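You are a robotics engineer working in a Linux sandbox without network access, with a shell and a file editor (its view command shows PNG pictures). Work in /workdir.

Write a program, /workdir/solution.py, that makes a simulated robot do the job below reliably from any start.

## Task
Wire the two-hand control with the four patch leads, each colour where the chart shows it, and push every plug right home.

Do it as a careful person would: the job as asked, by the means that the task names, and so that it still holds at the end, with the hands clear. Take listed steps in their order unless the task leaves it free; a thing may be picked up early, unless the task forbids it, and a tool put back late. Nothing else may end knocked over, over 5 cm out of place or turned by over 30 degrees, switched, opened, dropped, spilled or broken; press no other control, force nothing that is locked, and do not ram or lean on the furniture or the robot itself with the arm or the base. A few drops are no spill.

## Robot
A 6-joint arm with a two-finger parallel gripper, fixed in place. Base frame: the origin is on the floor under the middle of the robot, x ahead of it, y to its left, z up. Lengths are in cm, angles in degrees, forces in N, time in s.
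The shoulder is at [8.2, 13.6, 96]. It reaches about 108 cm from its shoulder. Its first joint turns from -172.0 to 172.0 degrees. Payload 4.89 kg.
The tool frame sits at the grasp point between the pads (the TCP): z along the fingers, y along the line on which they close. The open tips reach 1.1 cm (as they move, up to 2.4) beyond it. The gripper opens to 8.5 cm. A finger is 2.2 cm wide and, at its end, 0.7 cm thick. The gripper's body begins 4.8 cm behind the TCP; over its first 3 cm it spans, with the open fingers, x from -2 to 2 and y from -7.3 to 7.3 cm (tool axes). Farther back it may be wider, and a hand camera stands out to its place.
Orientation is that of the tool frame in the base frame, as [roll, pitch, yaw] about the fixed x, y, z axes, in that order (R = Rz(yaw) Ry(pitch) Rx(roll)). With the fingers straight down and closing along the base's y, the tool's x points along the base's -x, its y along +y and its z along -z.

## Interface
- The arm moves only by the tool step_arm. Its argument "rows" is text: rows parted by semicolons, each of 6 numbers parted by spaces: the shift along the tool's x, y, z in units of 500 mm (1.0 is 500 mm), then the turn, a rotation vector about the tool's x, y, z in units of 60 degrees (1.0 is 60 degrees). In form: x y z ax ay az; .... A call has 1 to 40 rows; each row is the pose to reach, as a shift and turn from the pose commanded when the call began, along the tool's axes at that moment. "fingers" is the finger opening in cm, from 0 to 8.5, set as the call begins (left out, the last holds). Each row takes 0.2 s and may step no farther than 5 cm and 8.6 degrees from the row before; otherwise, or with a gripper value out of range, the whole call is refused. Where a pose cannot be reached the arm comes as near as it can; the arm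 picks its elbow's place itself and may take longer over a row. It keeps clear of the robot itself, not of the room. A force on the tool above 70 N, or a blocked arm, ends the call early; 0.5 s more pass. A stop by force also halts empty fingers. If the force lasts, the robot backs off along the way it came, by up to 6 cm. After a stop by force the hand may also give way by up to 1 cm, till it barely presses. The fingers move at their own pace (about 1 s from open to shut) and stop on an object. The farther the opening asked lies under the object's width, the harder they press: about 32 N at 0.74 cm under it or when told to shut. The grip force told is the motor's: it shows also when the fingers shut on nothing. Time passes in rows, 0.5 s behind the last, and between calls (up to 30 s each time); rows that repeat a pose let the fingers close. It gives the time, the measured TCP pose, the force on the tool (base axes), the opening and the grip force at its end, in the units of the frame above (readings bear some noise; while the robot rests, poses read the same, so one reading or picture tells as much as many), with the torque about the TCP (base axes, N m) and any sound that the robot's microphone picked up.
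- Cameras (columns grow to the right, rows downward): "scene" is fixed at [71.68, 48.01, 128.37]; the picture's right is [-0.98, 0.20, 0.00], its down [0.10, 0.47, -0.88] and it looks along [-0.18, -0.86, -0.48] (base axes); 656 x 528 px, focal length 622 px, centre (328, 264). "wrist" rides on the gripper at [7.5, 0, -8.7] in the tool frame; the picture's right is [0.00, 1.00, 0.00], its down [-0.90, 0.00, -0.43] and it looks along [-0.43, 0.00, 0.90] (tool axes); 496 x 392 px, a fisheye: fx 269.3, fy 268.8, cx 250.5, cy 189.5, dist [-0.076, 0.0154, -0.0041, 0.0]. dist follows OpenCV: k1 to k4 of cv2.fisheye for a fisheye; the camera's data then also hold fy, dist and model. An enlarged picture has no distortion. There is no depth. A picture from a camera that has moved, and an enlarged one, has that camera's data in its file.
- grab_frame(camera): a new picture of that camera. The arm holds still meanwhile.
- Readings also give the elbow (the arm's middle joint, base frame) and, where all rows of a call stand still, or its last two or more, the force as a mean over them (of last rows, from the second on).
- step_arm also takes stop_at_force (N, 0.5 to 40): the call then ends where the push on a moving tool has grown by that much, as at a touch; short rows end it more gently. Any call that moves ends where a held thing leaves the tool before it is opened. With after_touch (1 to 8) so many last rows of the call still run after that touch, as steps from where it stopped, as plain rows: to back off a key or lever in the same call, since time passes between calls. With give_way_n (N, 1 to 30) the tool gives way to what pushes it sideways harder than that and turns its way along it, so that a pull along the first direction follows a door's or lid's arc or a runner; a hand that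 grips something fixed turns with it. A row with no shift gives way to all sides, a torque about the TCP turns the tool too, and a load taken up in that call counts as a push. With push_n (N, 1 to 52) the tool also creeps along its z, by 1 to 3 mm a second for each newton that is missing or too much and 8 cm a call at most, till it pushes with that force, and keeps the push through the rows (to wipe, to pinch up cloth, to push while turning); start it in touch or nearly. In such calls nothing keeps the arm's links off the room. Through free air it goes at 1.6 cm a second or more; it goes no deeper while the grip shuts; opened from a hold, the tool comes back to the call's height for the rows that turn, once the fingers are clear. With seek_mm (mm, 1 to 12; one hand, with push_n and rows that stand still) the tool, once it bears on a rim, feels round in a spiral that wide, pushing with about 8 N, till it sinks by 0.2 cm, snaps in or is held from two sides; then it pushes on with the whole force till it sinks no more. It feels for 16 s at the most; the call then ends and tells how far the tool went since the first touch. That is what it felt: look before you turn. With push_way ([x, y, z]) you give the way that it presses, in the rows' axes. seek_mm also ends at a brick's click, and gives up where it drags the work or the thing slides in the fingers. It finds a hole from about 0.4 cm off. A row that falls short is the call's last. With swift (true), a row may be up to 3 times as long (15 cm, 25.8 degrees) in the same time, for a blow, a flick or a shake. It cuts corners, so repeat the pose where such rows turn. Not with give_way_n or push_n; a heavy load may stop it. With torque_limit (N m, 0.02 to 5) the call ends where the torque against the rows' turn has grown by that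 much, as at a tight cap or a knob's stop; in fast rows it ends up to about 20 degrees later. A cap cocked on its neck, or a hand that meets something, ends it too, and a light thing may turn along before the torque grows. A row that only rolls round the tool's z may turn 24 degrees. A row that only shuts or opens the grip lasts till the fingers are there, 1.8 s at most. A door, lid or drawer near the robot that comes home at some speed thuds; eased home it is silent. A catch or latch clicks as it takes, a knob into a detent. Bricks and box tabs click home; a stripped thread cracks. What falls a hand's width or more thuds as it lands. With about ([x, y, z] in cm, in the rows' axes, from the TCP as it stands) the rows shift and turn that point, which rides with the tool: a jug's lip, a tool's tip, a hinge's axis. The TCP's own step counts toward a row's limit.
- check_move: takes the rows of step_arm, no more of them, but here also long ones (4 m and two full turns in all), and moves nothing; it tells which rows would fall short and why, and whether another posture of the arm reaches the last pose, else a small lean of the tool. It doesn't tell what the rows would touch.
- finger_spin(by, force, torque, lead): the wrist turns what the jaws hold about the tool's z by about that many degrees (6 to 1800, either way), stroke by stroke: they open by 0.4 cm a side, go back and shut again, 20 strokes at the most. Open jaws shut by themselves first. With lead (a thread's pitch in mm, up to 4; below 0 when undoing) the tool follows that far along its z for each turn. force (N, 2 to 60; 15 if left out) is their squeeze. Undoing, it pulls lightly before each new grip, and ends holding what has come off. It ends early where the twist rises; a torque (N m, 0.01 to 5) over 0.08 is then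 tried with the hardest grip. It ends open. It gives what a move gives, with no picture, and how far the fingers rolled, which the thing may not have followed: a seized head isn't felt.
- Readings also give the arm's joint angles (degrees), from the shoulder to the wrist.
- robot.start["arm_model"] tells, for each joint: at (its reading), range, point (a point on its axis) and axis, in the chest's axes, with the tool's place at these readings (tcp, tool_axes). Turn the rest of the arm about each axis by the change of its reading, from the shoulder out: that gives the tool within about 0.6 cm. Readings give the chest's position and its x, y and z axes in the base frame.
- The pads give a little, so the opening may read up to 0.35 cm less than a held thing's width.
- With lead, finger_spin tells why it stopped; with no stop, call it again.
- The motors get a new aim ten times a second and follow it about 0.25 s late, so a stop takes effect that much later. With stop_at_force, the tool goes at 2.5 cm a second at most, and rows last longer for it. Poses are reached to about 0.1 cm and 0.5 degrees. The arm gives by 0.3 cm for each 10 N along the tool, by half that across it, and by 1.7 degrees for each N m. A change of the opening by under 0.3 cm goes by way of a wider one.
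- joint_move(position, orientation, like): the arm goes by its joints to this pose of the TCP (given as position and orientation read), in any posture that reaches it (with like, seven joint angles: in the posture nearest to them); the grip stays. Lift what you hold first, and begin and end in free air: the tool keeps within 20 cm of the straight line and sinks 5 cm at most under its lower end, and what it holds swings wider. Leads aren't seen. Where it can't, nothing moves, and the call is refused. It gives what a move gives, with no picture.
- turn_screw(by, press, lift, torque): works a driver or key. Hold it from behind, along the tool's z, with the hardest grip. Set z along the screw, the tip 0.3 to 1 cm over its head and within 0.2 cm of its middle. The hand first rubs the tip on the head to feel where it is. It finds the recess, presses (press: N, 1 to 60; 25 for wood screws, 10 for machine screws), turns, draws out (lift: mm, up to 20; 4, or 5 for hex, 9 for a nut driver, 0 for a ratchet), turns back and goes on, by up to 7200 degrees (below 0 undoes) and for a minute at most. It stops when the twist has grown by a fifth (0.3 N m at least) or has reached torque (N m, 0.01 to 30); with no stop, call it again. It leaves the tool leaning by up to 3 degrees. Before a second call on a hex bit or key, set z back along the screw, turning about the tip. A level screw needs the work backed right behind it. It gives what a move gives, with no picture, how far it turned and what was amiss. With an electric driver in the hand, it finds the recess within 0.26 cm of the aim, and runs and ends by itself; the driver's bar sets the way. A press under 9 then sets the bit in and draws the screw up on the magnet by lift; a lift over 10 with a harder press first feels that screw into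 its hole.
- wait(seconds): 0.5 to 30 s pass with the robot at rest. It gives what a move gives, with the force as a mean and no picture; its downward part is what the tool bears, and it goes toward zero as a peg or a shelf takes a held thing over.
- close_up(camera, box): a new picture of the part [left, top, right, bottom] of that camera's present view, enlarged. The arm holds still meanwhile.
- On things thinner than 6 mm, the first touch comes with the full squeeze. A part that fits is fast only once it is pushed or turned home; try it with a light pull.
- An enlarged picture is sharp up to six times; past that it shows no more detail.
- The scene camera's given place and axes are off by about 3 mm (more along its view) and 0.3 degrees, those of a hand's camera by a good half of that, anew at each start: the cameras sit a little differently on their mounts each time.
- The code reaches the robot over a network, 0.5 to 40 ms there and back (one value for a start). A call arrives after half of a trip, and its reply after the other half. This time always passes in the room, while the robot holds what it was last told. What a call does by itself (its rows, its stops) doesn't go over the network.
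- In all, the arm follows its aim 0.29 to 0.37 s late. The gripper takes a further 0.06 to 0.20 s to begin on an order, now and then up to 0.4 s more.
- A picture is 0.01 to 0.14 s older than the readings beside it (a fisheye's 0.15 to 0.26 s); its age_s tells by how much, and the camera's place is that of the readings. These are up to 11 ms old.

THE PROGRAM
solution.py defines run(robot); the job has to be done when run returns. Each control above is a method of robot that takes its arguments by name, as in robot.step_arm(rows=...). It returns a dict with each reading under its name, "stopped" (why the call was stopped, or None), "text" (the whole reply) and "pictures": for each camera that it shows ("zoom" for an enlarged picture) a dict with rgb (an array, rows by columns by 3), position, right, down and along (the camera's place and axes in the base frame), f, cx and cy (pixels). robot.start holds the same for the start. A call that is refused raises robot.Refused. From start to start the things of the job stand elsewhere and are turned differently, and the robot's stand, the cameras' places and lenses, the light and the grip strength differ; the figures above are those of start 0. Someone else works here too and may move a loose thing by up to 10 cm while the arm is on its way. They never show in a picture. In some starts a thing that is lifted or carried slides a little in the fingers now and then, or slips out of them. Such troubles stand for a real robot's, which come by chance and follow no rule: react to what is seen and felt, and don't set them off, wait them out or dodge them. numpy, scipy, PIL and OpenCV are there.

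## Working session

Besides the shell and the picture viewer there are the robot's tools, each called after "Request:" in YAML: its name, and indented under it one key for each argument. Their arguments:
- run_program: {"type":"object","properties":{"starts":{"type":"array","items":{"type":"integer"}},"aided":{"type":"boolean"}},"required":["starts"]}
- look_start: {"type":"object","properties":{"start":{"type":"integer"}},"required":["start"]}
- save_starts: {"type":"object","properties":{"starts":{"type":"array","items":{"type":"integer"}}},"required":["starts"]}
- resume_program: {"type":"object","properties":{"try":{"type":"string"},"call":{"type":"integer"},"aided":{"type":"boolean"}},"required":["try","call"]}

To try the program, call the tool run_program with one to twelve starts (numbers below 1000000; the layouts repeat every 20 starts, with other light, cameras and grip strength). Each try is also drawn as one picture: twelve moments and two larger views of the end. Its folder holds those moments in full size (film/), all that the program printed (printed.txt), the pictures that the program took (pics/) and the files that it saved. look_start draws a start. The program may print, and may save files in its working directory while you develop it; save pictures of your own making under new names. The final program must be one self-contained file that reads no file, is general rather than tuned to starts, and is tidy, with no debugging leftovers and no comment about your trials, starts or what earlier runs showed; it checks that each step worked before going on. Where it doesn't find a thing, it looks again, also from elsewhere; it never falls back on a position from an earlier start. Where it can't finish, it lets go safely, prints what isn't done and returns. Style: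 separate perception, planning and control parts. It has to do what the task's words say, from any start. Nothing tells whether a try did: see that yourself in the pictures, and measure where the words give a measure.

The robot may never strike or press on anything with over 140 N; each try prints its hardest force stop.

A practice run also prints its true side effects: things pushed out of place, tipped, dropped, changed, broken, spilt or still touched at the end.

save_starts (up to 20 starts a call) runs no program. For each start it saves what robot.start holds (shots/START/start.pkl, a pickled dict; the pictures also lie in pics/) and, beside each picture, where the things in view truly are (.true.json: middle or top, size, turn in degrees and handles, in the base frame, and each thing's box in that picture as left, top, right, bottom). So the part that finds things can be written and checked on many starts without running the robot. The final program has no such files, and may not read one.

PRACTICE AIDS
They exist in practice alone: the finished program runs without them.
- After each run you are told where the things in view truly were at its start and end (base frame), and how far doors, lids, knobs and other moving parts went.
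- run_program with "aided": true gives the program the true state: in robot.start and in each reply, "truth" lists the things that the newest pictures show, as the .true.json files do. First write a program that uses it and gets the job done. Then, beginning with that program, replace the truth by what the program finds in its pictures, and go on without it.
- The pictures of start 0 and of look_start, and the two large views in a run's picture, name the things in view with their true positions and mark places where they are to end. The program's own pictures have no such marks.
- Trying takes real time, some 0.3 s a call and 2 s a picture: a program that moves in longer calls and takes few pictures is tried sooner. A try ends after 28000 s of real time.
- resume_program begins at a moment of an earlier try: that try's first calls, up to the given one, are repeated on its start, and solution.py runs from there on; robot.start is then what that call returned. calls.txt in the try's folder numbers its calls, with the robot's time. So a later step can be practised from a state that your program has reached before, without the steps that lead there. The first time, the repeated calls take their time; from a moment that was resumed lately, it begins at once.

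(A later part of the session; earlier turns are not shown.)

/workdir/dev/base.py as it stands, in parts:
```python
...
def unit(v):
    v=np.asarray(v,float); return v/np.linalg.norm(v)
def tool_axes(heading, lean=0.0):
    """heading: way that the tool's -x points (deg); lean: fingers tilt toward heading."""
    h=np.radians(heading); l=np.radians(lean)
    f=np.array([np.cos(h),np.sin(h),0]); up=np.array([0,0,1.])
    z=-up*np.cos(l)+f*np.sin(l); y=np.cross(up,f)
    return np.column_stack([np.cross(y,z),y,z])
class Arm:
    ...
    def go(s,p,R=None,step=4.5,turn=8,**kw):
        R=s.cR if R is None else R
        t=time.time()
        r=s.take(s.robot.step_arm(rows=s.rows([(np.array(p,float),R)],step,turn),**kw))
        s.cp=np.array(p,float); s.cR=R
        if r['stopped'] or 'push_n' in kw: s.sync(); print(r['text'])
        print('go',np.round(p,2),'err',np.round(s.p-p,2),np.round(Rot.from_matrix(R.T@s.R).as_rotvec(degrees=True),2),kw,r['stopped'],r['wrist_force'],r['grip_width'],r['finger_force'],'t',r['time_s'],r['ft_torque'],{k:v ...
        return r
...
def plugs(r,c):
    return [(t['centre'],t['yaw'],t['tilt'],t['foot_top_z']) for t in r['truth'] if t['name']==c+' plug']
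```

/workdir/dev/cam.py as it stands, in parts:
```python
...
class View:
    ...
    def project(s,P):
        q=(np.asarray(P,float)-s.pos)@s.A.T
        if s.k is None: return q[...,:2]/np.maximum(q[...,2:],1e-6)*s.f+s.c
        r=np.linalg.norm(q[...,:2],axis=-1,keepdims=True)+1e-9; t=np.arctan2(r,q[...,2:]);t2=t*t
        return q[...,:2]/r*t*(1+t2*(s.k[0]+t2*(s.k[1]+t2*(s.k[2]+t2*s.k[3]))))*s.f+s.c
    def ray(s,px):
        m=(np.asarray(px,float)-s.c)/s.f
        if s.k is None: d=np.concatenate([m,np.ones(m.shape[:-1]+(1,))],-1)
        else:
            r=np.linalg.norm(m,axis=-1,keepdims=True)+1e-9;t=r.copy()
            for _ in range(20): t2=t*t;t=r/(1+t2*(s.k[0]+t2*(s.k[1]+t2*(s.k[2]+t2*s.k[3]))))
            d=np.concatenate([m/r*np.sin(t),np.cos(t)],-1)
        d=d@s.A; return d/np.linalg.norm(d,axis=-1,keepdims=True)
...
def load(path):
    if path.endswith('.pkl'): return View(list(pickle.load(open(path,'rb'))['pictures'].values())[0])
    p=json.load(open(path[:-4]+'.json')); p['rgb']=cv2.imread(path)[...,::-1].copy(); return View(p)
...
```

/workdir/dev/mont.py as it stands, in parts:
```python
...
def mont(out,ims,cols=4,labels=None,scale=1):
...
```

View /workdir/v/a.png

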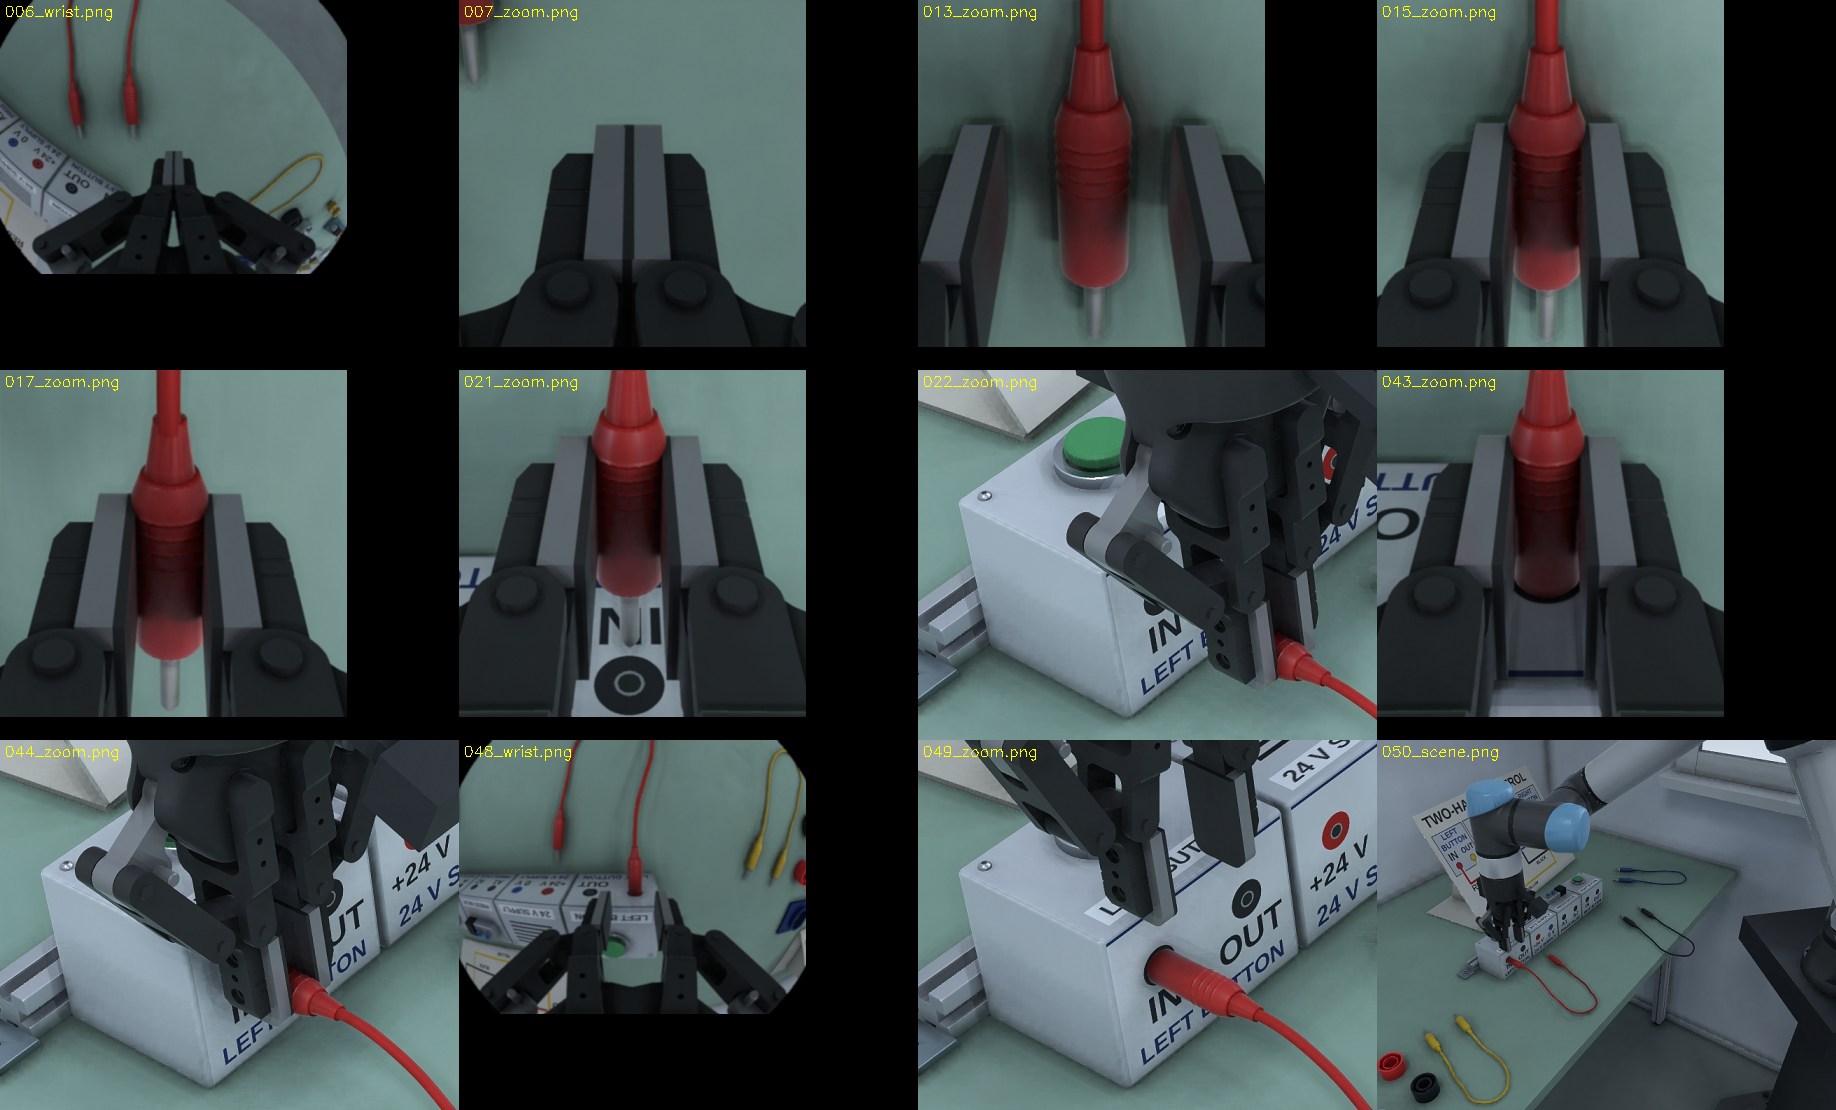

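```bash
cd /workdir; cat > dev/lay.py <<'E'
import json,numpy as np
u=np.array([1,-1,0])/2**.5; v=np.array([1,1,0])/2**.5; z=np.array([0,0,1.])
OFF={'left hand button':(9.8,9.75),'right hand button':(-9.8,-9.75),'black workpiece':(22.0,40.25)}
def things(i):
    T={}
    for c in ['scene','wrist']:
        for t in json.load(open(f'/workdir/shots/{i%20}/pics/000_{c}.true.json'))['things']: T[(t['name'],tuple(t['centre']))]=t
    return list(T.values())
def centre(i):
    i%=20
    c1=np.array([61.1,-32.85,74.0])
    for t in things(i):
        if t['name'] in OFF:
            c=np.r_[np.array(t['centre'][:2])-OFF[t['name']],74]
            return c1+u*5*round((c-c1)@u/5)+v*5*round((c-c1)@v/5)
    from cam import load
    px={5:(1497-1312,818-528),8:(1536-1312,258),11:(1497-1312,829-528),13:(839-656,277)}[i]
    V=load(f'/workdir/shots/{i}/pics/000_scene.png');r=V.ray(px);c=V.pos+r*(81.9-V.pos[2])/r[2]-[9.8,9.75,7.9]
    return c1+u*5*round((c-c1)@u/5)+v*5*round((c-c1)@v/5)
def loc(i,P):
    d=np.array(P)-centre(i); return np.round([d@u,d@v,d[2]],1)
E
cat > /tmp/a.py <<'E'
import sys; sys.path.insert(0,'dev')
from cam import *; from lay import *
for i in range(20):
    s=pickle.load(open(f'shots/{i}/start.pkl','rb'))
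    print(i,np.round(centre(i)[:2],1),'base',loc(i,[6,0,74])[:2],'tcp',loc(i,s['position']),' '.join(f"{t['name'][:3]}{loc(i,t['centre'])[:2]}{t['yaw']+135:.0f}" for t in things(i) if 'plug' in t['name']))
def tri(L):
    A=0;B=0
    for i,px in L:
        V=load(f'shots/{i}/pics/000_scene.png');px=(px[0]%656,px[1]%528)
        r=V.ray(px);M=np.eye(3)-np.outer(r,r);A=A+M;B=B+M@(V.pos-centre(i))
    P=np.linalg.solve(A,B); return np.round([P@u,P@v,P[2]],1)
print('bench corner front',tri([(0,(527,212)),(1,(1172,187)),(12,(640,198)),(2,(1872,309))]))
print('bench corner back',tri([(0,(268,152)),(8,(1716,55)),(10,(1077,775)),(4,(1012,651))]))
print('sill far top corner',tri([(0,(419,79)),(1,(1057,62)),(2,(1763,186)),(6,(412,120)),(12,(531,36)),(10,(1222,680)),(17,(1684,600))]))
print('chart TR',tri([(0,(162,86)),(1,(868,37)),(2,(1601,180)),(8,(1565,19)),(12,(232,26))]))
print('chart BL',tri([(0,(66,330)),(1,(811,274)),(18,(287,152)),(8,(1418,303)),(12,(109,318))]))
print('chart BR',tri([(0,(236,228)),(18,(529,123)),(8,(1627,187)),(12,(301,188))]))
E
python3 /tmp/a.py
```

```text
0 [ 64.6 -43.5] base [-72.2 -10.7] tcp [-36.1  31.9  35.2] red[-17.5  20.7]10 red[-16.5  14.9]10 yel[-11.4  35.7]-3 yel[-11.7  29.6]-3 bla[-10.2 -11.4]-6 bla[-10.8 -17.4]-6 blu[  6.8 -29.6]20 blu[  8.8 -35.3]20
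1 [ 61.1 -32.8] base [-62.2 -15.7] tcp [-15.6 -15.8  36. ] red[-14.   13.4]35 red[-10.5   8.5]35 yel[-5.  36.9]-13 yel[-6.4 31.1]-13 bla[-14.7 -13.9]-17 bla[-16.4 -19.5]-17 blu[ -3.4 -29.5]30 blu[ -0.4 -34.7]30
2 [ 54.  -32.8] base [-57.2 -10.7] tcp [-19.8  12.2  27.2] red[-14.1  15.9]-3 red[-14.4  10. ]-3 yel[ 9.1 34.7]-34 yel[ 5.7 29.7]-34 bla[-12.  -11.2]-8 bla[-12.9 -17.2]-8 blu[ -6.4 -34.4]28 blu[ -3.6 -39.6]28
3 [ 61.1 -47. ] base [-72.2  -5.7] tcp [-32.6  25.   32.5] red[-14.8  17.3]2 red[-14.6  11.3]2 yel[ 5.2 32.1]-1 yel[ 5.2 26.1]-1 bla[ -7.8 -21.1]4 bla[ -7.3 -27.2]3 blu[-16.  -25.3]3 blu[-16.5 -31.3]-3
4 [ 47.  -39.9] base [-57.2  -0.7] tcp [ -6.4 -26.   31. ] red[-11.2  25.4]4 red[-10.7  19.4]4 yel[-1.3 37.5]-22 yel[-3.6 31.9]-22 bla[-13.1 -14.5]-11 bla[-14.3 -20.3]-11 blu[ -0.6 -27.1]30 blu[  2.4 -32.3]30
5 [ 61.1 -32.8] base [-62.2 -15.7] tcp [-36.3  26.2  34.8] red[-12.4  18.8]-35 red[-15.9  13.9]-35 yel[ 1.4 36. ]-13 yel[ 0.1 30.2]-13 bla[-16.9 -11. ]7 bla[-16.2 -16.9]7 blu[  2.2 -32.1]12 blu[  3.5 -37.9]12
6 [ 57.6 -43.5] base [-67.2  -5.7] tcp [-29.  -19.6  32.6] red[-17.7  24.8]7 red[-17.  19.]7 yel[-2.8 33.3]24 yel[-0.4 27.8]24 bla[-12.6 -12. ]-23 bla[-15.  -17.5]-23 blu[ -9.8 -29.1]0 blu[ -9.8 -35.1]0
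7 [ 68.2 -39.9] base [-72.2 -15.7] tcp [-30.7  -4.6  33.1] red[-7.7 26.4]-14 red[-9.2 20.5]-14 yel[ 1.  31.6]21 yel[ 3. 26.]21 bla[-14.  -21.2]-6 bla[-14.6 -27. ]-6 blu[ -4.9 -34.4]-27 blu[ -7.6 -39.8]-27
8 [ 54. -47.] base [-67.2  -0.7] tcp [-28.5 -41.   34.8] red[-13.5  13.2]0 red[-13.4   7.2]0 yel[-0.6 34.8]11 yel[ 0.5 28.9]11 bla[-10.6 -10.6]-23 bla[-13.  -16.2]-23 blu[ -1.2 -30.1]32 blu[  1.9 -35.2]32
9 [ 54.  -39.9] base [-62.2  -5.7] tcp [-23.9  26.6  30.5] red[-15.9  22.8]-6 red[-16.6  17. ]-6 yel[-7.2 36.6]3 yel[-7.  30.7]3 bla[-17.4 -19. ]-8 bla[-18.3 -24.9]-8 blu[ -0.6 -24.6]-16 blu[ -2.2 -30.3]-16
10 [ 43.4 -43.5] base [-57.2   4.3] tcp [-17.6  33.1  28.5] red[-18.2  21.6]0 red[-18.2  15.7]0 yel[-0.8 38.3]7 yel[-0.1 32.4]7 bla[-10.8 -13.6]11 bla[ -9.6 -19.4]11 blu[  7.7 -34.2]-34 blu[  4.4 -39.2]-34
11 [ 64.6 -43.5] base [-72.2 -10.7] tcp [-30.  -37.8  33.3] red[-13.9  20. ]24 red[-11.5  14.4]24 yel[-2.2 31.8]-15 yel[-3.8 26.1]-15 bla[-13.5 -15.1]-14 bla[-14.9 -20.9]-14 blu[  3.8 -26.6]21 blu[  5.9 -32.1]21
12 [ 47. -47.] base [-62.2   4.3] tcp [-12.4   5.   30.4] red[-9.4 25.3]4 red[-9.  19.3]4 yel[-2.8 37.2]-2 yel[-3.1 31.3]-2 bla[-15.5 -12.1]-12 bla[-16.7 -17.9]-12 blu[ -8.2 -34.8]-4 blu[ -8.6 -40.7]-4
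13 [ 71.7 -43.5] base [-77.2 -15.7] tcp [-40.9  18.7  33.9] red[-12.7  17.8]-34 red[-16.   12.9]-34 yel[-7.2 36.9]-11 yel[-8.4 31. ]-11 bla[-12.1 -15.5]27 bla[ -7.5 -23.1]17 blu[  0.9 -28. ]-16 blu[  0.4 -34. ]-15
14 [ 57.6 -36.4] base [-62.2 -10.7] tcp [-17.2 -41.8  30.9] red[-12.6  27.9]6 red[-12.   21.9]6 yel[ 9.4 37.6]-35 yel[ 6.  32.6]-35 bla[-14.  -10.9]5 bla[-13.5 -16.7]5 blu[ -2.8 -30.4]20 blu[ -0.7 -36.1]20
15 [ 57.6 -43.5] base [-67.2  -5.7] tcp [-20.3 -17.7  35.5] red[-13.7  14.2]-33 red[-16.9   9.2]-33 yel[-1.2 33.7]-16 yel[-2.9 27.9]-16 bla[-16.6 -16.9]4 bla[-16.2 -22.8]4 blu[ -8.6 -29.8]13 blu[ -7.3 -35.6]13
16 [ 57.6 -43.5] base [-67.2  -5.7] tcp [-31.8  25.1  26.6] red[-8.2 25.9]-19 red[-10.2  20.3]-19 yel[ 8.  35.5]-4 yel[ 7.6 29.6]-4 bla[-12.9 -19.3]-22 bla[-15.1 -24.8]-22 blu[  2.3 -34.9]-5 blu[  1.8 -40.9]-5
17 [ 61.1 -54.1] base [-77.2  -0.7] tcp [-19.1 -13.2  29. ] red[-16.4  23.4]2 red[-16.2  17.4]2 yel[-6.5 34.6]-9 yel[-7.4 28.8]-9 bla[-15.6  -9.3]-12 bla[-16.9 -15. ]-12 blu[-10.6 -33. ]27 blu[ -7.8 -38.3]27
18 [ 54.  -39.9] base [-62.2  -5.7] tcp [-20.1 -22.4  27.8] red[-16.7  15.5]20 red[-14.6   9.9]20 yel[ 4. 33.]40 yel[ 7.8 28.3]40 bla[-11.3 -14.7]27 bla[ -8.5 -20.1]27 blu[ -4.6 -31.2]-14 blu[ -6.2 -37. ]-14
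19 [ 61.1 -47. ] base [-72.2  -5.7] tcp [-30.3 -26.8  34. ] red[-12.5  13.8]-5 red[-13.1   7.8]-5 yel[ 3.8 34.8]19 yel[ 5.8 29.1]19 bla[-12.2  -8.7]-13 bla[-13.6 -14.6]-13 blu[  4.3 -35.3]-15 blu[  2.8 -41.1]-15
bench corner front [-27.7 -53.9   0.8]
bench corner back [ 43.5 -55.5  -0.3]
sill far top corner [ -5.4 -42.5  26. ]
chart TR [14.8 -5.  32.3]
chart BL [ 8.1 22.1  3.2]
chart BR [ 20.  -23.2  -5.6]
```

```bash
cd /workdir; cat > /tmp/a.py <<'E'
import sys; sys.path.insert(0,'dev')
from cam import *; from lay import *; from mont import mont
ims=[]
def line(V,im,i,a,b,col):
    c=centre(i);P=np.array([c+p[0]*u+p[1]*v+p[2]*z for p in np.linspace(a,b,40)])
    P=P[(P-V.pos)@V.A[2]>3]
    for x,y in V.project(P): cv2.circle(im,(int(round(x)),int(round(y))),1,col,-1)
for i,cam in [(2,'scene'),(14,'scene'),(12,'scene'),(19,'scene'),(8,'wrist'),(14,'wrist')]:
    V=load(f'shots/{i}/pics/000_{cam}.png');im=V.rgb.copy()
    if cam=='wrist': im=np.clip(im*1.7,0,255).astype(np.uint8)
    line(V,im,i,(-26.5,-55,0),(-26.5,80,0),(255,0,0));line(V,im,i,(-26.5,-55,0),(43.5,-55,0),(255,0,0))
    for h in (26,23):line(V,im,i,(-5.4,-42.5,h),(-70,-42.5,h),(255,255,0))
    line(V,im,i,(-5.4,-42.5,26),(-5.4,-56,26),(255,255,0))
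    ims.append(im[...,::-1])
mont('v/a.png',ims,3)
E
python3 /tmp/a.py
```

```text
(no output)
```

View /workdir/v/a.png

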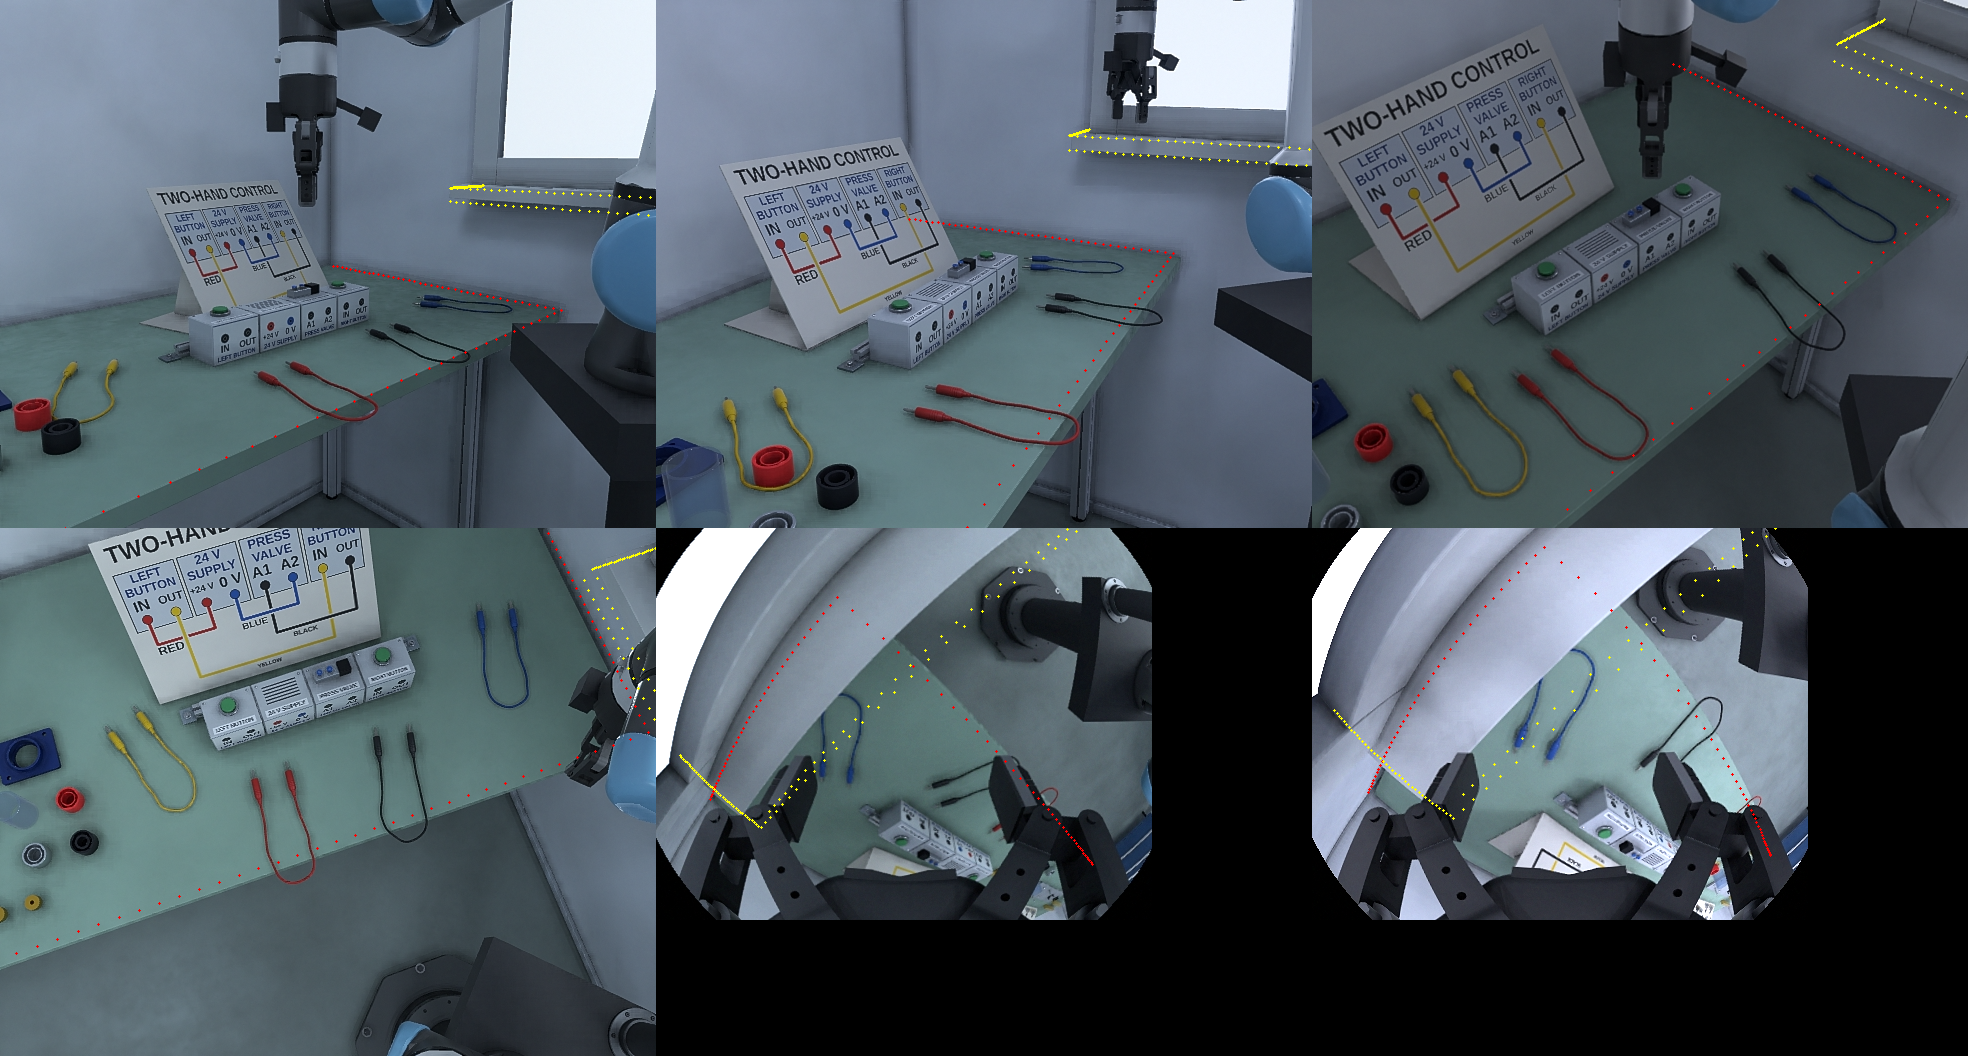

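```bash
cd /workdir; cat > /tmp/a.py <<'E'
import sys; sys.path.insert(0,'dev')
from cam import *; from lay import *
L=[(8,'wrist',(239,110)),(8,'wrist',(381,0)),(14,'wrist',(261,122)),(2,'scene',(451,186)),(14,'scene',(417,136)),(12,'scene',(531,36)),(0,'scene',(419,79))]
A=[];B=[]
for i,c,px in L:
    V=load(f'shots/{i}/pics/000_{c}.png');r=V.ray(px);o=V.pos-centre(i);n=np.array([r[2],-r@v]);n/=np.linalg.norm(n)
    A.append(n);B.append(n@[o@v,o[2]])
x=np.linalg.lstsq(np.array(A),np.array(B))[0];print(x,np.array(A)@x-B)
for i,c,px in L[3:]+[(19,'scene',(576,35))]:
    V=load(f'shots/{i}/pics/000_{c}.png');r=V.ray(px);o=V.pos-centre(i);print(loc(i,V.pos+r*(x[0]-o@v)/(r@v)))
for i,px in [(19,(0,440)),(19,(510,260)),(18,(0,408)),(18,(543,337)),(1,(516,187)),(12,(640,198)),(8,(404,55)),(19,(70,270)),(19,(85,314)),(19,(35,327)),(19,(60,240)),(19,(36,293))]:
    V=load(f'shots/{i}/pics/000_scene.png');r=V.ray(px);print(i,loc(i,V.pos+r*(74-V.pos[2])/r[2]))
for i in (9,10,12,18): print([(t['name'],loc(i,t['centre']),t.get('size'),t.get('tilt')) for t in things(i) if 'work' in t['name'] or 'chart' in t['name']])
E
python3 /tmp/a.py
```

```text
[-44.89425293  26.31682431] [-0.20070544  0.36377788 -0.0705428   0.09920799  0.68023545  0.00846612
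 -0.79091959]
[ -3.9 -44.9  26.2]
[ -5.4 -44.9  25.6]
[ -4.8 -44.9  26.3]
[ -5.7 -44.9  27.1]
[ -0.6 -44.9  19.5]
19 [-28.   62.2   0. ]
19 [-27.7 -27.8   0. ]
18 [-28.7  55.3   0. ]
18 [-28.5 -29.2   0. ]
1 [-27.7 -55.2   0. ]
12 [-26.9 -55.9   0. ]
8 [ 43.  -54.9   0. ]
19 [-4.  44.7  0. ]
19 [-12.4  44.1   0. ]
19 [-11.8  52.6   0. ]
19 [ 1.8 45.   0. ]
19 [-6.1 51.1  0. ]
[('black workpiece', array([-13. ,  44. ,   1.2]), [4.0, 4.0, 2.5], 0), ('red workpiece', array([-5. , 44.5,  1.2]), [4.0, 4.0, 2.5], 0), ('silver workpiece', array([-12.5,  52. ,   1.2]), [4.0, 4.0, 2.5], 0)]
[('black workpiece', array([-12.9,  44. ,   1.2]), [4.0, 4.0, 2.5], 0), ('red workpiece', array([-4.9, 44.5,  1.2]), [4.0, 4.0, 2.5], 0), ('silver workpiece', array([-12.4,  52. ,   1.2]), [4.0, 4.0, 2.5], 0)]
[('wiring chart', array([22.1, 10.2, 13.3]), [42.0, 19.3, 26.5], 0)]
[('wiring chart', array([ 18. , -13.8,  13.3]), [42.0, 19.3, 26.5], 0)]
```

```bash
cd /workdir; python3 - <<'E' > /tmp/cent.txt
import sys; sys.path.insert(0,'dev')
from lay import *; import pickle
print('CENT=',[( [t['centre'] for t in things(i) if t['name']=='red plug'][0][:2],[round(float(x),2) for x in centre(i)]) for i in range(20)])
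E
cp /tmp/cent.txt dev/cent.py; cat dev/base.py dev/cent.py | sed "s/^        print('go'/        if 0: print('go'/; s/; print(r\['text'\])//" > solution.py; cat >> solution.py <<'E'
def run(robot):
    a=Arm(robot)
    u=unit([1,-1,0]); v=unit([1,1,0]); z=np.array([0,0,1.])
    p=plugs(robot.start,'red')[0][0]
    c=np.array(min(CENT,key=lambda e:np.hypot(e[0][0]-p[0],e[0][1]-p[1]))[1])
    def loc(P): d=np.array(P)-c; return np.round([d@u,d@v,d[2]],1)
    def show(r,tag):
        print(tag,' '.join(f"{t['name'][:3]}{loc(t['centre'])}y{t['yaw']+135:.0f}t{t['tilt']}" for t in r['truth'] if 'plug' in t['name']))
    SV=[16,11.6,6.8,2.4,-2.4,-6.8,-11.6,-16]
    a.go(c-15*u+25*z,a.cR)
    for col,socks,side in [('red',(0,2),1),('black',(4,7),1),('blue',(3,5),1),('yellow',(1,6),-1)]:
        for n,k in enumerate(socks):
            a.go(c-12*u+20*z+v*{'red':12,'black':-12,'blue':-22,'yellow':25}[col],tool_axes(-45,0),fingers=2.8)
            robot.wait(seconds=0.5)
            r=robot.grab_frame(camera='wrist'); show(r,f'before {col}{n}')
            P=[q for q in plugs(r,col) if abs(q[0][2]-78.2)>0.3 or abs(loc(q[0])[0]+5.4)>0.5]
            if not P: print('none'); continue
            q=max(P,key=lambda q:side*loc(q[0])[1])
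            h=q[1]+90; d=np.array([np.cos(np.radians(h)),np.sin(np.radians(h)),0])
            g=np.array(q[0])-1.1*d; g[2]=max(g[2],74.65)+1.9
            a.go(g+10*z,tool_axes(h,0))
            robot.wait(seconds=0.5)
            robot.close_up(camera='wrist',box=[190,110,310,230])
            a.go(g,step=2)
            r=a.go(g,fingers=0); print('grip',r['grip_width'],r['finger_force'])
            a.go(g+z*(8 if col in('red','black') else 12))
            s=c-4.5*u+SV[k]*v+4.2*z
            t=s+1.9*z-3.8*u
            a.go(t-2.0*u+z*(4 if col in('red','black') else 7),tool_axes(-45,0),step=2.5)
            r=a.go(t-1.0*u,step=2); print('pre',r['wrist_force'],r['grip_width'],r['stopped'])
            robot.wait(seconds=0.5)
            r=robot.close_up(camera='wrist',box=[185,175,315,305]); show(r,'pre')
            if r['stopped'] or a.r['grip_width']<0.5: continue
            r=a.go(t+3*u,step=0.2,stop_at_force=16); print('in',np.round(loc(a.p)-loc(t),2),r['wrist_force'],r.get('heard'),r['stopped'] and r['stopped'][:50])
            r=a.go(a.cp,fingers=2.8)
            a.go(a.cp+8*z)
    a.go(c-12*u+25*z)
    show(robot.grab_frame(camera='wrist'),'end'); robot.grab_frame(camera='scene')
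E
```

```text
(no output)
```

Request:
run_program:
  starts: [1,14,7]
  aided: true

```text
start 1: the program ran to its end; ended at 172 s after 132 calls; force stops 0; side effects: none; picture: runs/004_start1/film.png
truly, at the start (base frame, cm): red patch lead middle [48.8, -14.5, 74.3]; red plug middle [60.7, -13.5, 74.6], turned -100.0 degrees; red plug middle [59.7, -19.4, 74.6], turned -100.0 degrees; yellow patch lead middle [75.1, 5.0, 74.3]; yellow plug middle [83.7, -3.2, 74.6], turned -148.0 degrees; yellow plug middle [78.6, -6.3, 74.6], turned -148.0 degrees; black patch lead middle [32.9, -23.5, 74.2]; black plug middle [40.9, -32.3, 74.6], turned -152.0 degrees; black plug middle [35.7, -35.0, 74.6], turned -152.0 degrees; blue patch lead middle [25.9, -51.3, 74.3]; blue plug middle [37.8, -51.3, 74.6], turned -105.0 degrees; blue plug middle [36.3, -57.1, 74.6], turned -105.0 degrees; right hand button middle [51.3, -42.6, 81.6], slid to -0.0 (shut 0.0, open 0.4); left hand button middle [70.9, -23.1, 81.6], slid to -0.0 (shut 0.0, open 0.4)
truly, at the end (base frame, cm): red patch lead middle [57.6, -13.0, 76.1]; red plug middle [68.7, -17.8, 78.2], turned -135.0 degrees; red plug middle [62.2, -24.2, 78.2], turned -135.0 degrees; yellow patch lead middle [51.0, -20.9, 76.9]; yellow plug middle [47.2, -35.4, 77.9], turned -9.0 degrees; yellow plug middle [65.5, -20.9, 78.2], turned -135.0 degrees; black patch lead middle [49.3, -32.3, 79.3]; black plug middle [55.6, -30.8, 78.2], turned -135.0 degrees; black plug middle [46.0, -40.3, 78.2], turned -135.0 degrees; blue patch lead middle [47.9, -22.6, 76.1]; blue plug middle [59.0, -27.4, 78.2], turned -135.0 degrees; blue plug middle [52.3, -33.7, 78.2], turned -135.0 degrees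; left hand button middle [70.9, -23.1, 81.6], slid to -0.0 (shut 0.0, open 0.4); right hand button middle [51.3, -42.6, 81.6], slid to -0.0 (shut 0.0, open 0.4); wiring chart middle [69.4, -56.3, 87.3], turned -128.0 degrees
truly, parts that move: right hand button slides from 0 (shut) to 4 (open) mm: -0 at the start, -0 to -0 on the way, -0 at the end; left hand button slides from 0 (shut) to 4 (open) mm: -0 at the start, -0 to -0 on the way, -0 at the end
ue0 red[-5.3 16.   4.2]y0t90 red[-5.3  6.9  4.2]y0t91 yel[-5.  36.9  0.6]y-13t90 yel[-6.4 31.1  0.6]y-13t90 bla[-5.3 -2.4  4.2]y0t90 bla[ -5.3 -16.    4.2]y0t90 blu[ -3.4 -29.5   0.6]y30t90 blu[ -0.4 -34.7   0.6]y30t90
grip 1.24 26.8
pre [0.1, -1.2, -0.2] 1.24 None
pre red[-5.3 16.   4.2]y0t90 red[-5.3  6.9  4.2]y0t91 yel[-5.  36.9  0.6]y-13t90 yel[-6.4 31.1  0.6]y-13t90 bla[-5.3 -2.4  4.2]y0t90 bla[ -5.3 -16.    4.2]y0t90 blu[-8.2  2.4  4.2]y0t90 blu[-11.1 -16.8   0.7]y309t90
in [2.  0.  0.1] [-0.6, 3.2, 0.3] snap stopped in row 19: the force on the tool changed b
before blue1 red[-5.3 16.   4.2]y0t90 red[-5.3  6.9  4.2]y0t91 yel[-5.  36.9  0.6]y-13t90 yel[-6.4 31.1  0.6]y-13t90 bla[-5.3 -2.4  4.2]y0t90 bla[ -5.3 -16.    4.2]y0t90 blu[-5.3  2.4  4.2]y0t90 blu[-11.1 -16.8   0.7]y309t90
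grip 1.27 26.4
pre [-0.8, 0.4, -0.3] 1.27 None
pre red[-5.3 16.   4.2]y0t90 red[-5.3  6.9  4.2]y0t91 yel[-5.  36.9  0.6]y-13t90 yel[-6.4 31.1  0.6]y-13t90 bla[-5.3 -2.4  4.2]y0t90 bla[ -5.4 -15.9   4.2]y-1t90 blu[-5.3  2.4  4.2]y0t90 blu[-8.  -6.9  4.1]y0t90
in [1.5 0.  0. ] [0.1, 1.0, 0.3] None stopped in row 17: the force on the tool changed b
before yellow0 red[-5.3 16.   4.2]y0t90 red[-5.3  6.9  4.2]y0t91 yel[-5.  36.9  0.6]y-13t90 yel[-6.4 31.1  0.6]y-13t90 bla[-5.3 -2.4  4.2]y0t90 bla[ -5.4 -15.9   4.2]y-1t90 blu[-5.3  2.4  4.2]y0t90 blu[-5.6 -6.8  4.2]y0t90
grip 1.28 26.6
pre [0.4, -0.1, -0.8] 1.28 None
pre red[-5.3 16.   4.2]y0t90 red[-5.3  6.9  4.2]y0t91 yel[-7.9 31.9  0.7]y44t90 yel[-8.2 11.6  4.3]y-1t90 bla[-5.3 -2.4  4.2]y0t90 bla[ -5.4 -15.9   4.2]y-1t90 blu[-5.3  2.4  4.2]y0t90 blu[-5.6 -6.8  4.2]y0t90
in [ 2.   0.  -0.1] [0.8, 3.2, -0.2] snap stopped in row 18: the force on the tool changed b
before yellow1 red[-5.3 16.   4.2]y0t90 red[-5.3  6.9  4.2]y0t90 yel[-8.  31.6  0.7]y43t90 yel[-5.3 11.6  4.2]y0t90 bla[-5.3 -2.4  4.2]y0t90 bla[ -5.4 -15.9   4.2]y-1t90 blu[-5.3  2.4  4.2]y0t90 blu[-5.6 -6.8  4.2]y0t90
grip 1.32 25.9
pre [0.4, -0.1, 0.3] 1.32 None
pre red[-5.3 16.   4.2]y0t90 red[-5.3  6.9  4.2]y0t90 yel[ -8.2 -11.8   4.1]y0t90 yel[-5.3 11.6  4.2]y0t90 bla[-5.3 -2.4  4.2]y0t90 bla[ -5.4 -15.9   4.2]y0t90 blu[-5.3  2.4  4.2]y0t90 blu[-5.6 -6.8  4.2]y0t90
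in [ 0.  -0.2 -0.1] [-1.6, 2.0, 0.2] None stopped in row 11: the force on the tool changed b
end red[-5.3 16.   4.2]y0t90 red[-5.3  6.9  4.2]y0t90 yel[ -8.  -11.6   3.9]y126t105 yel[-5.3 11.6  4.2]y0t90 bla[-5.3 -2.4  4.2]y0t90 bla[ -5.4 -15.9   4.2]y0t91 blu[-5.3  2.4  4.2]y0t90 blu[-5.6 -6.8  4.2]y0t90

start 14: the program ran to its end; ended at 163 s after 129 calls; force stops 0; side effects: none; picture: runs/004_start14/film.png
truly, at the start (base frame, cm): red patch lead middle [57.5, -2.9, 74.3]; red plug middle [68.4, -7.7, 74.6], turned -129.0 degrees; red plug middle [64.6, -12.4, 74.6], turned -129.0 degrees; yellow patch lead middle [85.7, -5.7, 74.3]; yellow plug middle [90.8, -16.5, 74.6], turned -170.0 degrees; yellow plug middle [84.9, -17.6, 74.6], turned -170.0 degrees; black patch lead middle [29.3, -29.0, 74.2]; black plug middle [40.0, -34.2, 74.6], turned -130.0 degrees; black plug middle [36.2, -38.7, 74.6], turned -130.0 degrees; blue patch lead middle [22.3, -53.9, 74.3]; blue plug middle [34.1, -55.9, 74.6], turned -115.0 degrees; blue plug middle [31.5, -61.4, 74.6], turned -115.0 degrees; right hand button middle [47.8, -46.1, 81.6], slid to -0.0 (shut 0.0, open 0.4)
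truly, at the end (base frame, cm): red patch lead middle [53.3, -20.5, 76.4]; red plug middle [65.1, -21.3, 78.2], turned -135.0 degrees; red plug middle [58.6, -27.8, 78.2], turned -135.0 degrees; yellow patch lead middle [57.8, -11.8, 75.2]; yellow plug middle [72.0, -10.4, 74.6], turned -102.0 degrees; yellow plug middle [62.0, -24.4, 78.2], turned -135.0 degrees; black patch lead middle [39.6, -31.3, 76.2]; black plug middle [52.1, -34.3, 78.2], turned -135.0 degrees; black plug middle [42.5, -43.9, 78.2], turned -135.0 degrees; blue patch lead middle [38.4, -29.0, 75.4]; blue plug middle [49.0, -37.4, 78.2], turned -135.0 degrees; blue plug middle [37.9, -40.5, 74.7], turned -160.0 degrees; right hand button middle [47.8, -46.1, 81.6], slid to -0.0 (shut 0.0, open 0.4); left hand button middle [67.3, -26.6, 81.6], slid to -0.0 (shut 0.0, open 0.4); red workpiece middle [70.1, -14.2, 75.2], turned 2.0 degrees; wiring chart middle [70.9, -51.6, 87.3], turned -140.0 degrees
truly, parts that move: right hand button slides from 0 (shut) to 4 (open) mm: -0 at the start, -0 to -0 on the way, -0 at the end; left hand button slides from 0 (shut) to 4 (open) mm: -0 at the start, -0 to -0 on the way, -0 at the end
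, 1.8] snap stopped in row 20: the force on the tool changed b
before blue0 red[-5.3 16.   4.2]y0t90 red[-5.3  6.8  4.2]y0t90 yel[ 9.4 37.6  0.6]y-35t90 yel[ 6.  32.6  0.6]y-35t90 bla[-5.3 -2.4  4.2]y0t90 bla[ -5.3 -16.    4.2]y0t90 blu[ -2.8 -30.4   0.6]y20t90 blu[ -0.7 -36.1   0.6]y20t90
grip 1.27 37.6
pre [-0.9, 0.5, -0.3] 1.24 None
pre red[-5.3 16.   4.2]y0t90 red[-5.3  6.8  4.2]y0t90 yel[ 9.4 37.6  0.6]y-35t90 yel[ 6.  32.6  0.6]y-35t90 bla[-5.3 -2.4  4.2]y0t90 bla[ -5.3 -16.    4.2]y0t90 blu[-8.2  2.3  4.4]y0t91 blu[-11.  -17.2   0.7]y306t90
in [ 0.2 -0.1 -0.1] [-0.3, 1.7, -0.9] None stopped in row 10: the force on the tool changed b
before blue1 red[-5.3 16.   4.2]y0t90 red[-5.3  6.8  4.2]y0t90 yel[ 9.4 37.6  0.6]y-35t90 yel[ 6.  32.6  0.6]y-35t90 bla[-5.3 -2.4  4.2]y0t90 bla[ -5.3 -16.    4.2]y0t90 blu[-7.1  2.1  0.6]y6t90 blu[-10.9 -17.    0.7]y308t90
grip 1.27 37.9
pre [-0.6, 0.5, -0.6] 1.27 None
pre red[-5.3 16.   4.2]y0t90 red[-5.3  6.8  4.2]y0t90 yel[ 9.4 37.6  0.6]y-35t90 yel[ 6.  32.6  0.6]y-35t90 bla[-5.3 -2.4  4.2]y0t91 bla[ -5.3 -16.    4.2]y0t90 blu[-8.4 -6.7  4.2]y0t90 blu[-11.2 -16.6   0.7]y-31t90
in [1.9 0.  0. ] [-1.1, 1.5, -0.8] snap stopped in row 20: the force on the tool changed b
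before yellow0 red[-5.3 16.   4.2]y0t90 red[-5.3  6.8  4.2]y0t90 yel[ 9.4 37.6  0.6]y-35t90 yel[ 6.  32.6  0.6]y-35t90 bla[-5.3 -2.4  4.2]y0t91 bla[ -5.3 -16.    4.2]y0t90 blu[-5.3 -6.8  4.2]y0t90 blu[-11.  -16.8   0.7]y-25t90
grip 1.27 37.9
pre [-0.8, -0.4, -1.0] 1.27 None
pre red[-5.3 16.   4.2]y0t90 red[-5.3  6.8  4.2]y0t90 yel[-7.9 28.2  0.6]y33t90 yel[-8.4 11.7  3.9]y0t90 bla[-5.3 -2.4  4.2]y0t91 bla[ -5.3 -16.    4.2]y0t90 blu[-5.3 -6.8  4.2]y0t90 blu[-11.  -16.8   0.7]y-25t90
in [2.  0.  0.2] [0.0, 3.8, 2.7] snap stopped in row 19: the force on the tool changed b
before yellow1 red[-5.3 16.   4.2]y0t90 red[-5.3  6.8  4.2]y0t90 yel[-7.9 28.2  0.7]y31t90 yel[-5.3 11.6  4.2]y0t90 bla[-5.3 -2.4  4.2]y0t91 bla[ -5.3 -16.    4.2]y0t90 blu[-5.3 -6.8  4.2]y0t90 blu[-11.  -16.8   0.7]y-25t90
grip 2.47 27.7
pre [0.4, 0.1, -0.1] 0.01 None
pre red[-5.3 16.   4.2]y0t90 red[-5.3  6.8  4.2]y0t90 yel[-8.2 28.6  0.6]y33t90 yel[-5.3 11.6  4.2]y0t90 bla[-5.3 -2.4  4.2]y0t91 bla[ -5.3 -16.    4.2]y0t90 blu[-5.3 -6.8  4.2]y0t90 blu[-11.  -16.8   0.7]y-25t90
end red[-5.3 16.   4.2]y0t90 red[-5.3  6.8  4.2]y0t90 yel[-8.2 28.6  0.6]y33t90 yel[-5.3 11.6  4.2]y0t90 bla[-5.3 -2.4  4.2]y0t91 bla[ -5.3 -16.    4.2]y0t90 blu[-5.3 -6.8  4.2]y0t90 blu[-11.  -16.8   0.7]y-25t90

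start 7: the program ran to its end; ended at 165 s after 126 calls; force stops 0; side effects: none; picture: runs/004_start7/film.png
truly, at the start (base frame, cm): red patch lead middle [72.9, -7.5, 74.3]; red plug middle [81.4, -15.8, 74.6], turned -149.0 degrees; red plug middle [76.2, -18.9, 74.6], turned -149.0 degrees; yellow patch lead middle [82.6, -13.1, 74.3]; yellow plug middle [91.2, -18.3, 74.6], turned -114.0 degrees; yellow plug middle [88.7, -23.7, 74.6], turned -114.0 degrees; black patch lead middle [33.8, -37.9, 74.2]; black plug middle [43.3, -45.0, 74.6], turned -141.0 degrees; black plug middle [38.7, -48.7, 74.6], turned -141.0 degrees; blue patch lead middle [33.8, -50.9, 74.3]; blue plug middle [40.4, -60.8, 74.6], turned -162.0 degrees; blue plug middle [34.7, -62.7, 74.6], turned -162.0 degrees; right hand button middle [58.4, -49.7, 81.6], slid to -0.0 (shut 0.0, open 0.4); left hand button middle [77.9, -30.1, 81.6], slid to -0.0 (shut 0.0, open 0.4)
truly, at the end (base frame, cm): red patch lead middle [64.2, -24.0, 76.9]; red plug middle [75.7, -24.8, 78.2], turned -135.0 degrees; red plug middle [69.2, -31.3, 78.2], turned -135.0 degrees; yellow patch lead middle [59.1, -29.4, 76.8]; yellow plug middle [56.2, -44.3, 78.2], turned -135.0 degrees; yellow plug middle [72.6, -27.9, 78.2], turned -135.0 degrees; black patch lead middle [50.2, -34.8, 76.2]; black plug middle [62.7, -37.8, 78.2], turned -135.0 degrees; black plug middle [53.1, -47.5, 78.2], turned -135.0 degrees; blue patch lead middle [33.8, -50.9, 74.3]; blue plug middle [40.4, -60.8, 74.6], turned -162.0 degrees; blue plug middle [34.7, -62.7, 74.6], turned -162.0 degrees; left hand button middle [77.9, -30.1, 81.6], slid to -0.0 (shut 0.0, open 0.4); right hand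 button middle [58.4, -49.7, 81.6], slid to -0.0 (shut 0.0, open 0.4); wiring chart middle [73.9, -62.0, 87.3], turned -137.0 degrees
truly, parts that move: right hand button slides from 0 (shut) to 4 (open) mm: -0 at the start, -0 to -0 on the way, -0 at the end; left hand button slides from 0 (shut) to 4 (open) mm: -0 at the start, -0 to -0 on the way, -0 at the end
t90 blu[ -7.6 -39.8   0.6]y-27t90
in [1.9 0.  0. ] [-0.8, 1.3, -0.4] snap stopped in row 19: the force on the tool changed b
before blue0 red[-5.4 16.   4.2]y0t90 red[-5.4  6.8  4.2]y0t90 yel[-7.6 24.4  0.7]y77t90 yel[-4.8 24.2  0.7]y98t90 bla[-5.4 -2.4  4.2]y0t90 bla[ -5.3 -16.    4.2]y0t90 blu[ -4.9 -34.4   0.6]y-27t90 blu[ -7.6 -39.8   0.6]y-27t90
grip 0.02 27.9
pre [-0.5, 0.4, -0.1] 0.02 None
pre red[-5.4 16.   4.2]y0t90 red[-5.4  6.8  4.2]y0t90 yel[-7.6 24.4  0.7]y77t90 yel[-4.8 24.2  0.7]y98t90 bla[-5.4 -2.4  4.2]y0t90 bla[ -5.3 -16.    4.2]y0t90 blu[ -4.9 -34.4   0.6]y-27t90 blu[ -7.6 -39.8   0.6]y-27t90
before blue1 red[-5.4 16.   4.2]y0t90 red[-5.4  6.8  4.2]y0t90 yel[-7.6 24.4  0.7]y77t90 yel[-4.8 24.2  0.7]y98t90 bla[-5.4 -2.4  4.2]y0t90 bla[ -5.3 -16.    4.2]y0t90 blu[ -4.9 -34.4   0.6]y-27t90 blu[ -7.6 -39.8   0.6]y-27t90
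grip 0.0 30.5
pre [0.0, -0.6, -0.1] 0.0 None
pre red[-5.4 16.   4.2]y0t90 red[-5.4  6.8  4.2]y0t90 yel[-7.6 24.4  0.7]y77t90 yel[-4.8 24.2  0.7]y98t90 bla[-5.4 -2.4  4.2]y0t90 bla[ -5.3 -16.    4.2]y0t90 blu[ -4.9 -34.4   0.6]y-27t90 blu[ -7.6 -39.8   0.6]y-27t90
before yellow0 red[-5.4 16.   4.2]y0t90 red[-5.4  6.8  4.2]y0t90 yel[-7.6 24.4  0.7]y77t90 yel[-4.8 24.2  0.7]y98t90 bla[-5.4 -2.4  4.2]y0t90 bla[ -5.3 -16.    4.2]y0t90 blu[ -4.9 -34.4   0.6]y-27t90 blu[ -7.6 -39.8   0.6]y-27t90
grip 1.23 38.1
pre [0.9, -0.2, -0.5] 1.23 None
pre red[-5.4 16.   4.2]y0t90 red[-5.4  6.8  4.2]y0t90 yel[-9.3 24.1  0.7]y65t90 yel[-8.2 11.6  4.2]y0t90 bla[-5.4 -2.4  4.2]y0t90 bla[ -5.3 -16.    4.2]y0t90 blu[ -4.9 -34.4   0.6]y-27t90 blu[ -7.6 -39.8   0.6]y-27t90
in [2. 0. 0.] [0.0, -0.3, -0.1] snap stopped in row 20: the force on the tool changed b
before yellow1 red[-5.4 16.   4.2]y0t90 red[-5.4  6.8  4.2]y0t90 yel[-9.6 23.8  0.7]y63t90 yel[-5.4 11.6  4.2]y0t90 bla[-5.4 -2.4  4.2]y0t90 bla[ -5.3 -16.    4.2]y0t90 blu[ -4.9 -34.4   0.6]y-27t90 blu[ -7.6 -39.8   0.6]y-27t90
grip 1.28 37.4
pre [-1.1, 1.2, -0.2] 1.28 None
pre red[-5.4 16.   4.2]y0t90 red[-5.4  6.8  4.2]y0t90 yel[ -8.2 -11.6   4.2]y0t90 yel[-5.4 11.6  4.2]y0t90 bla[-5.4 -2.4  4.2]y0t90 bla[ -5.3 -16.    4.2]y0t90 blu[ -4.9 -34.4   0.6]y-27t90 blu[ -7.6 -39.8   0.6]y-27t90
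in [1.8 0.  0. ] [-0.6, 2.1, 1.1] snap stopped in row 20: the force on the tool changed b
end red[-5.4 16.   4.2]y0t90 red[-5.4  6.8  4.2]y0t90 yel[ -5.4 -11.6   4.2]y0t90 yel[-5.4 11.6  4.2]y0t90 bla[-5.4 -2.4  4.2]y0t90 bla[ -5.3 -16.    4.2]y0t90 blu[ -4.9 -34.4   0.6]y-27t90 blu[ -7.6 -39.8   0.6]y-27t90
```

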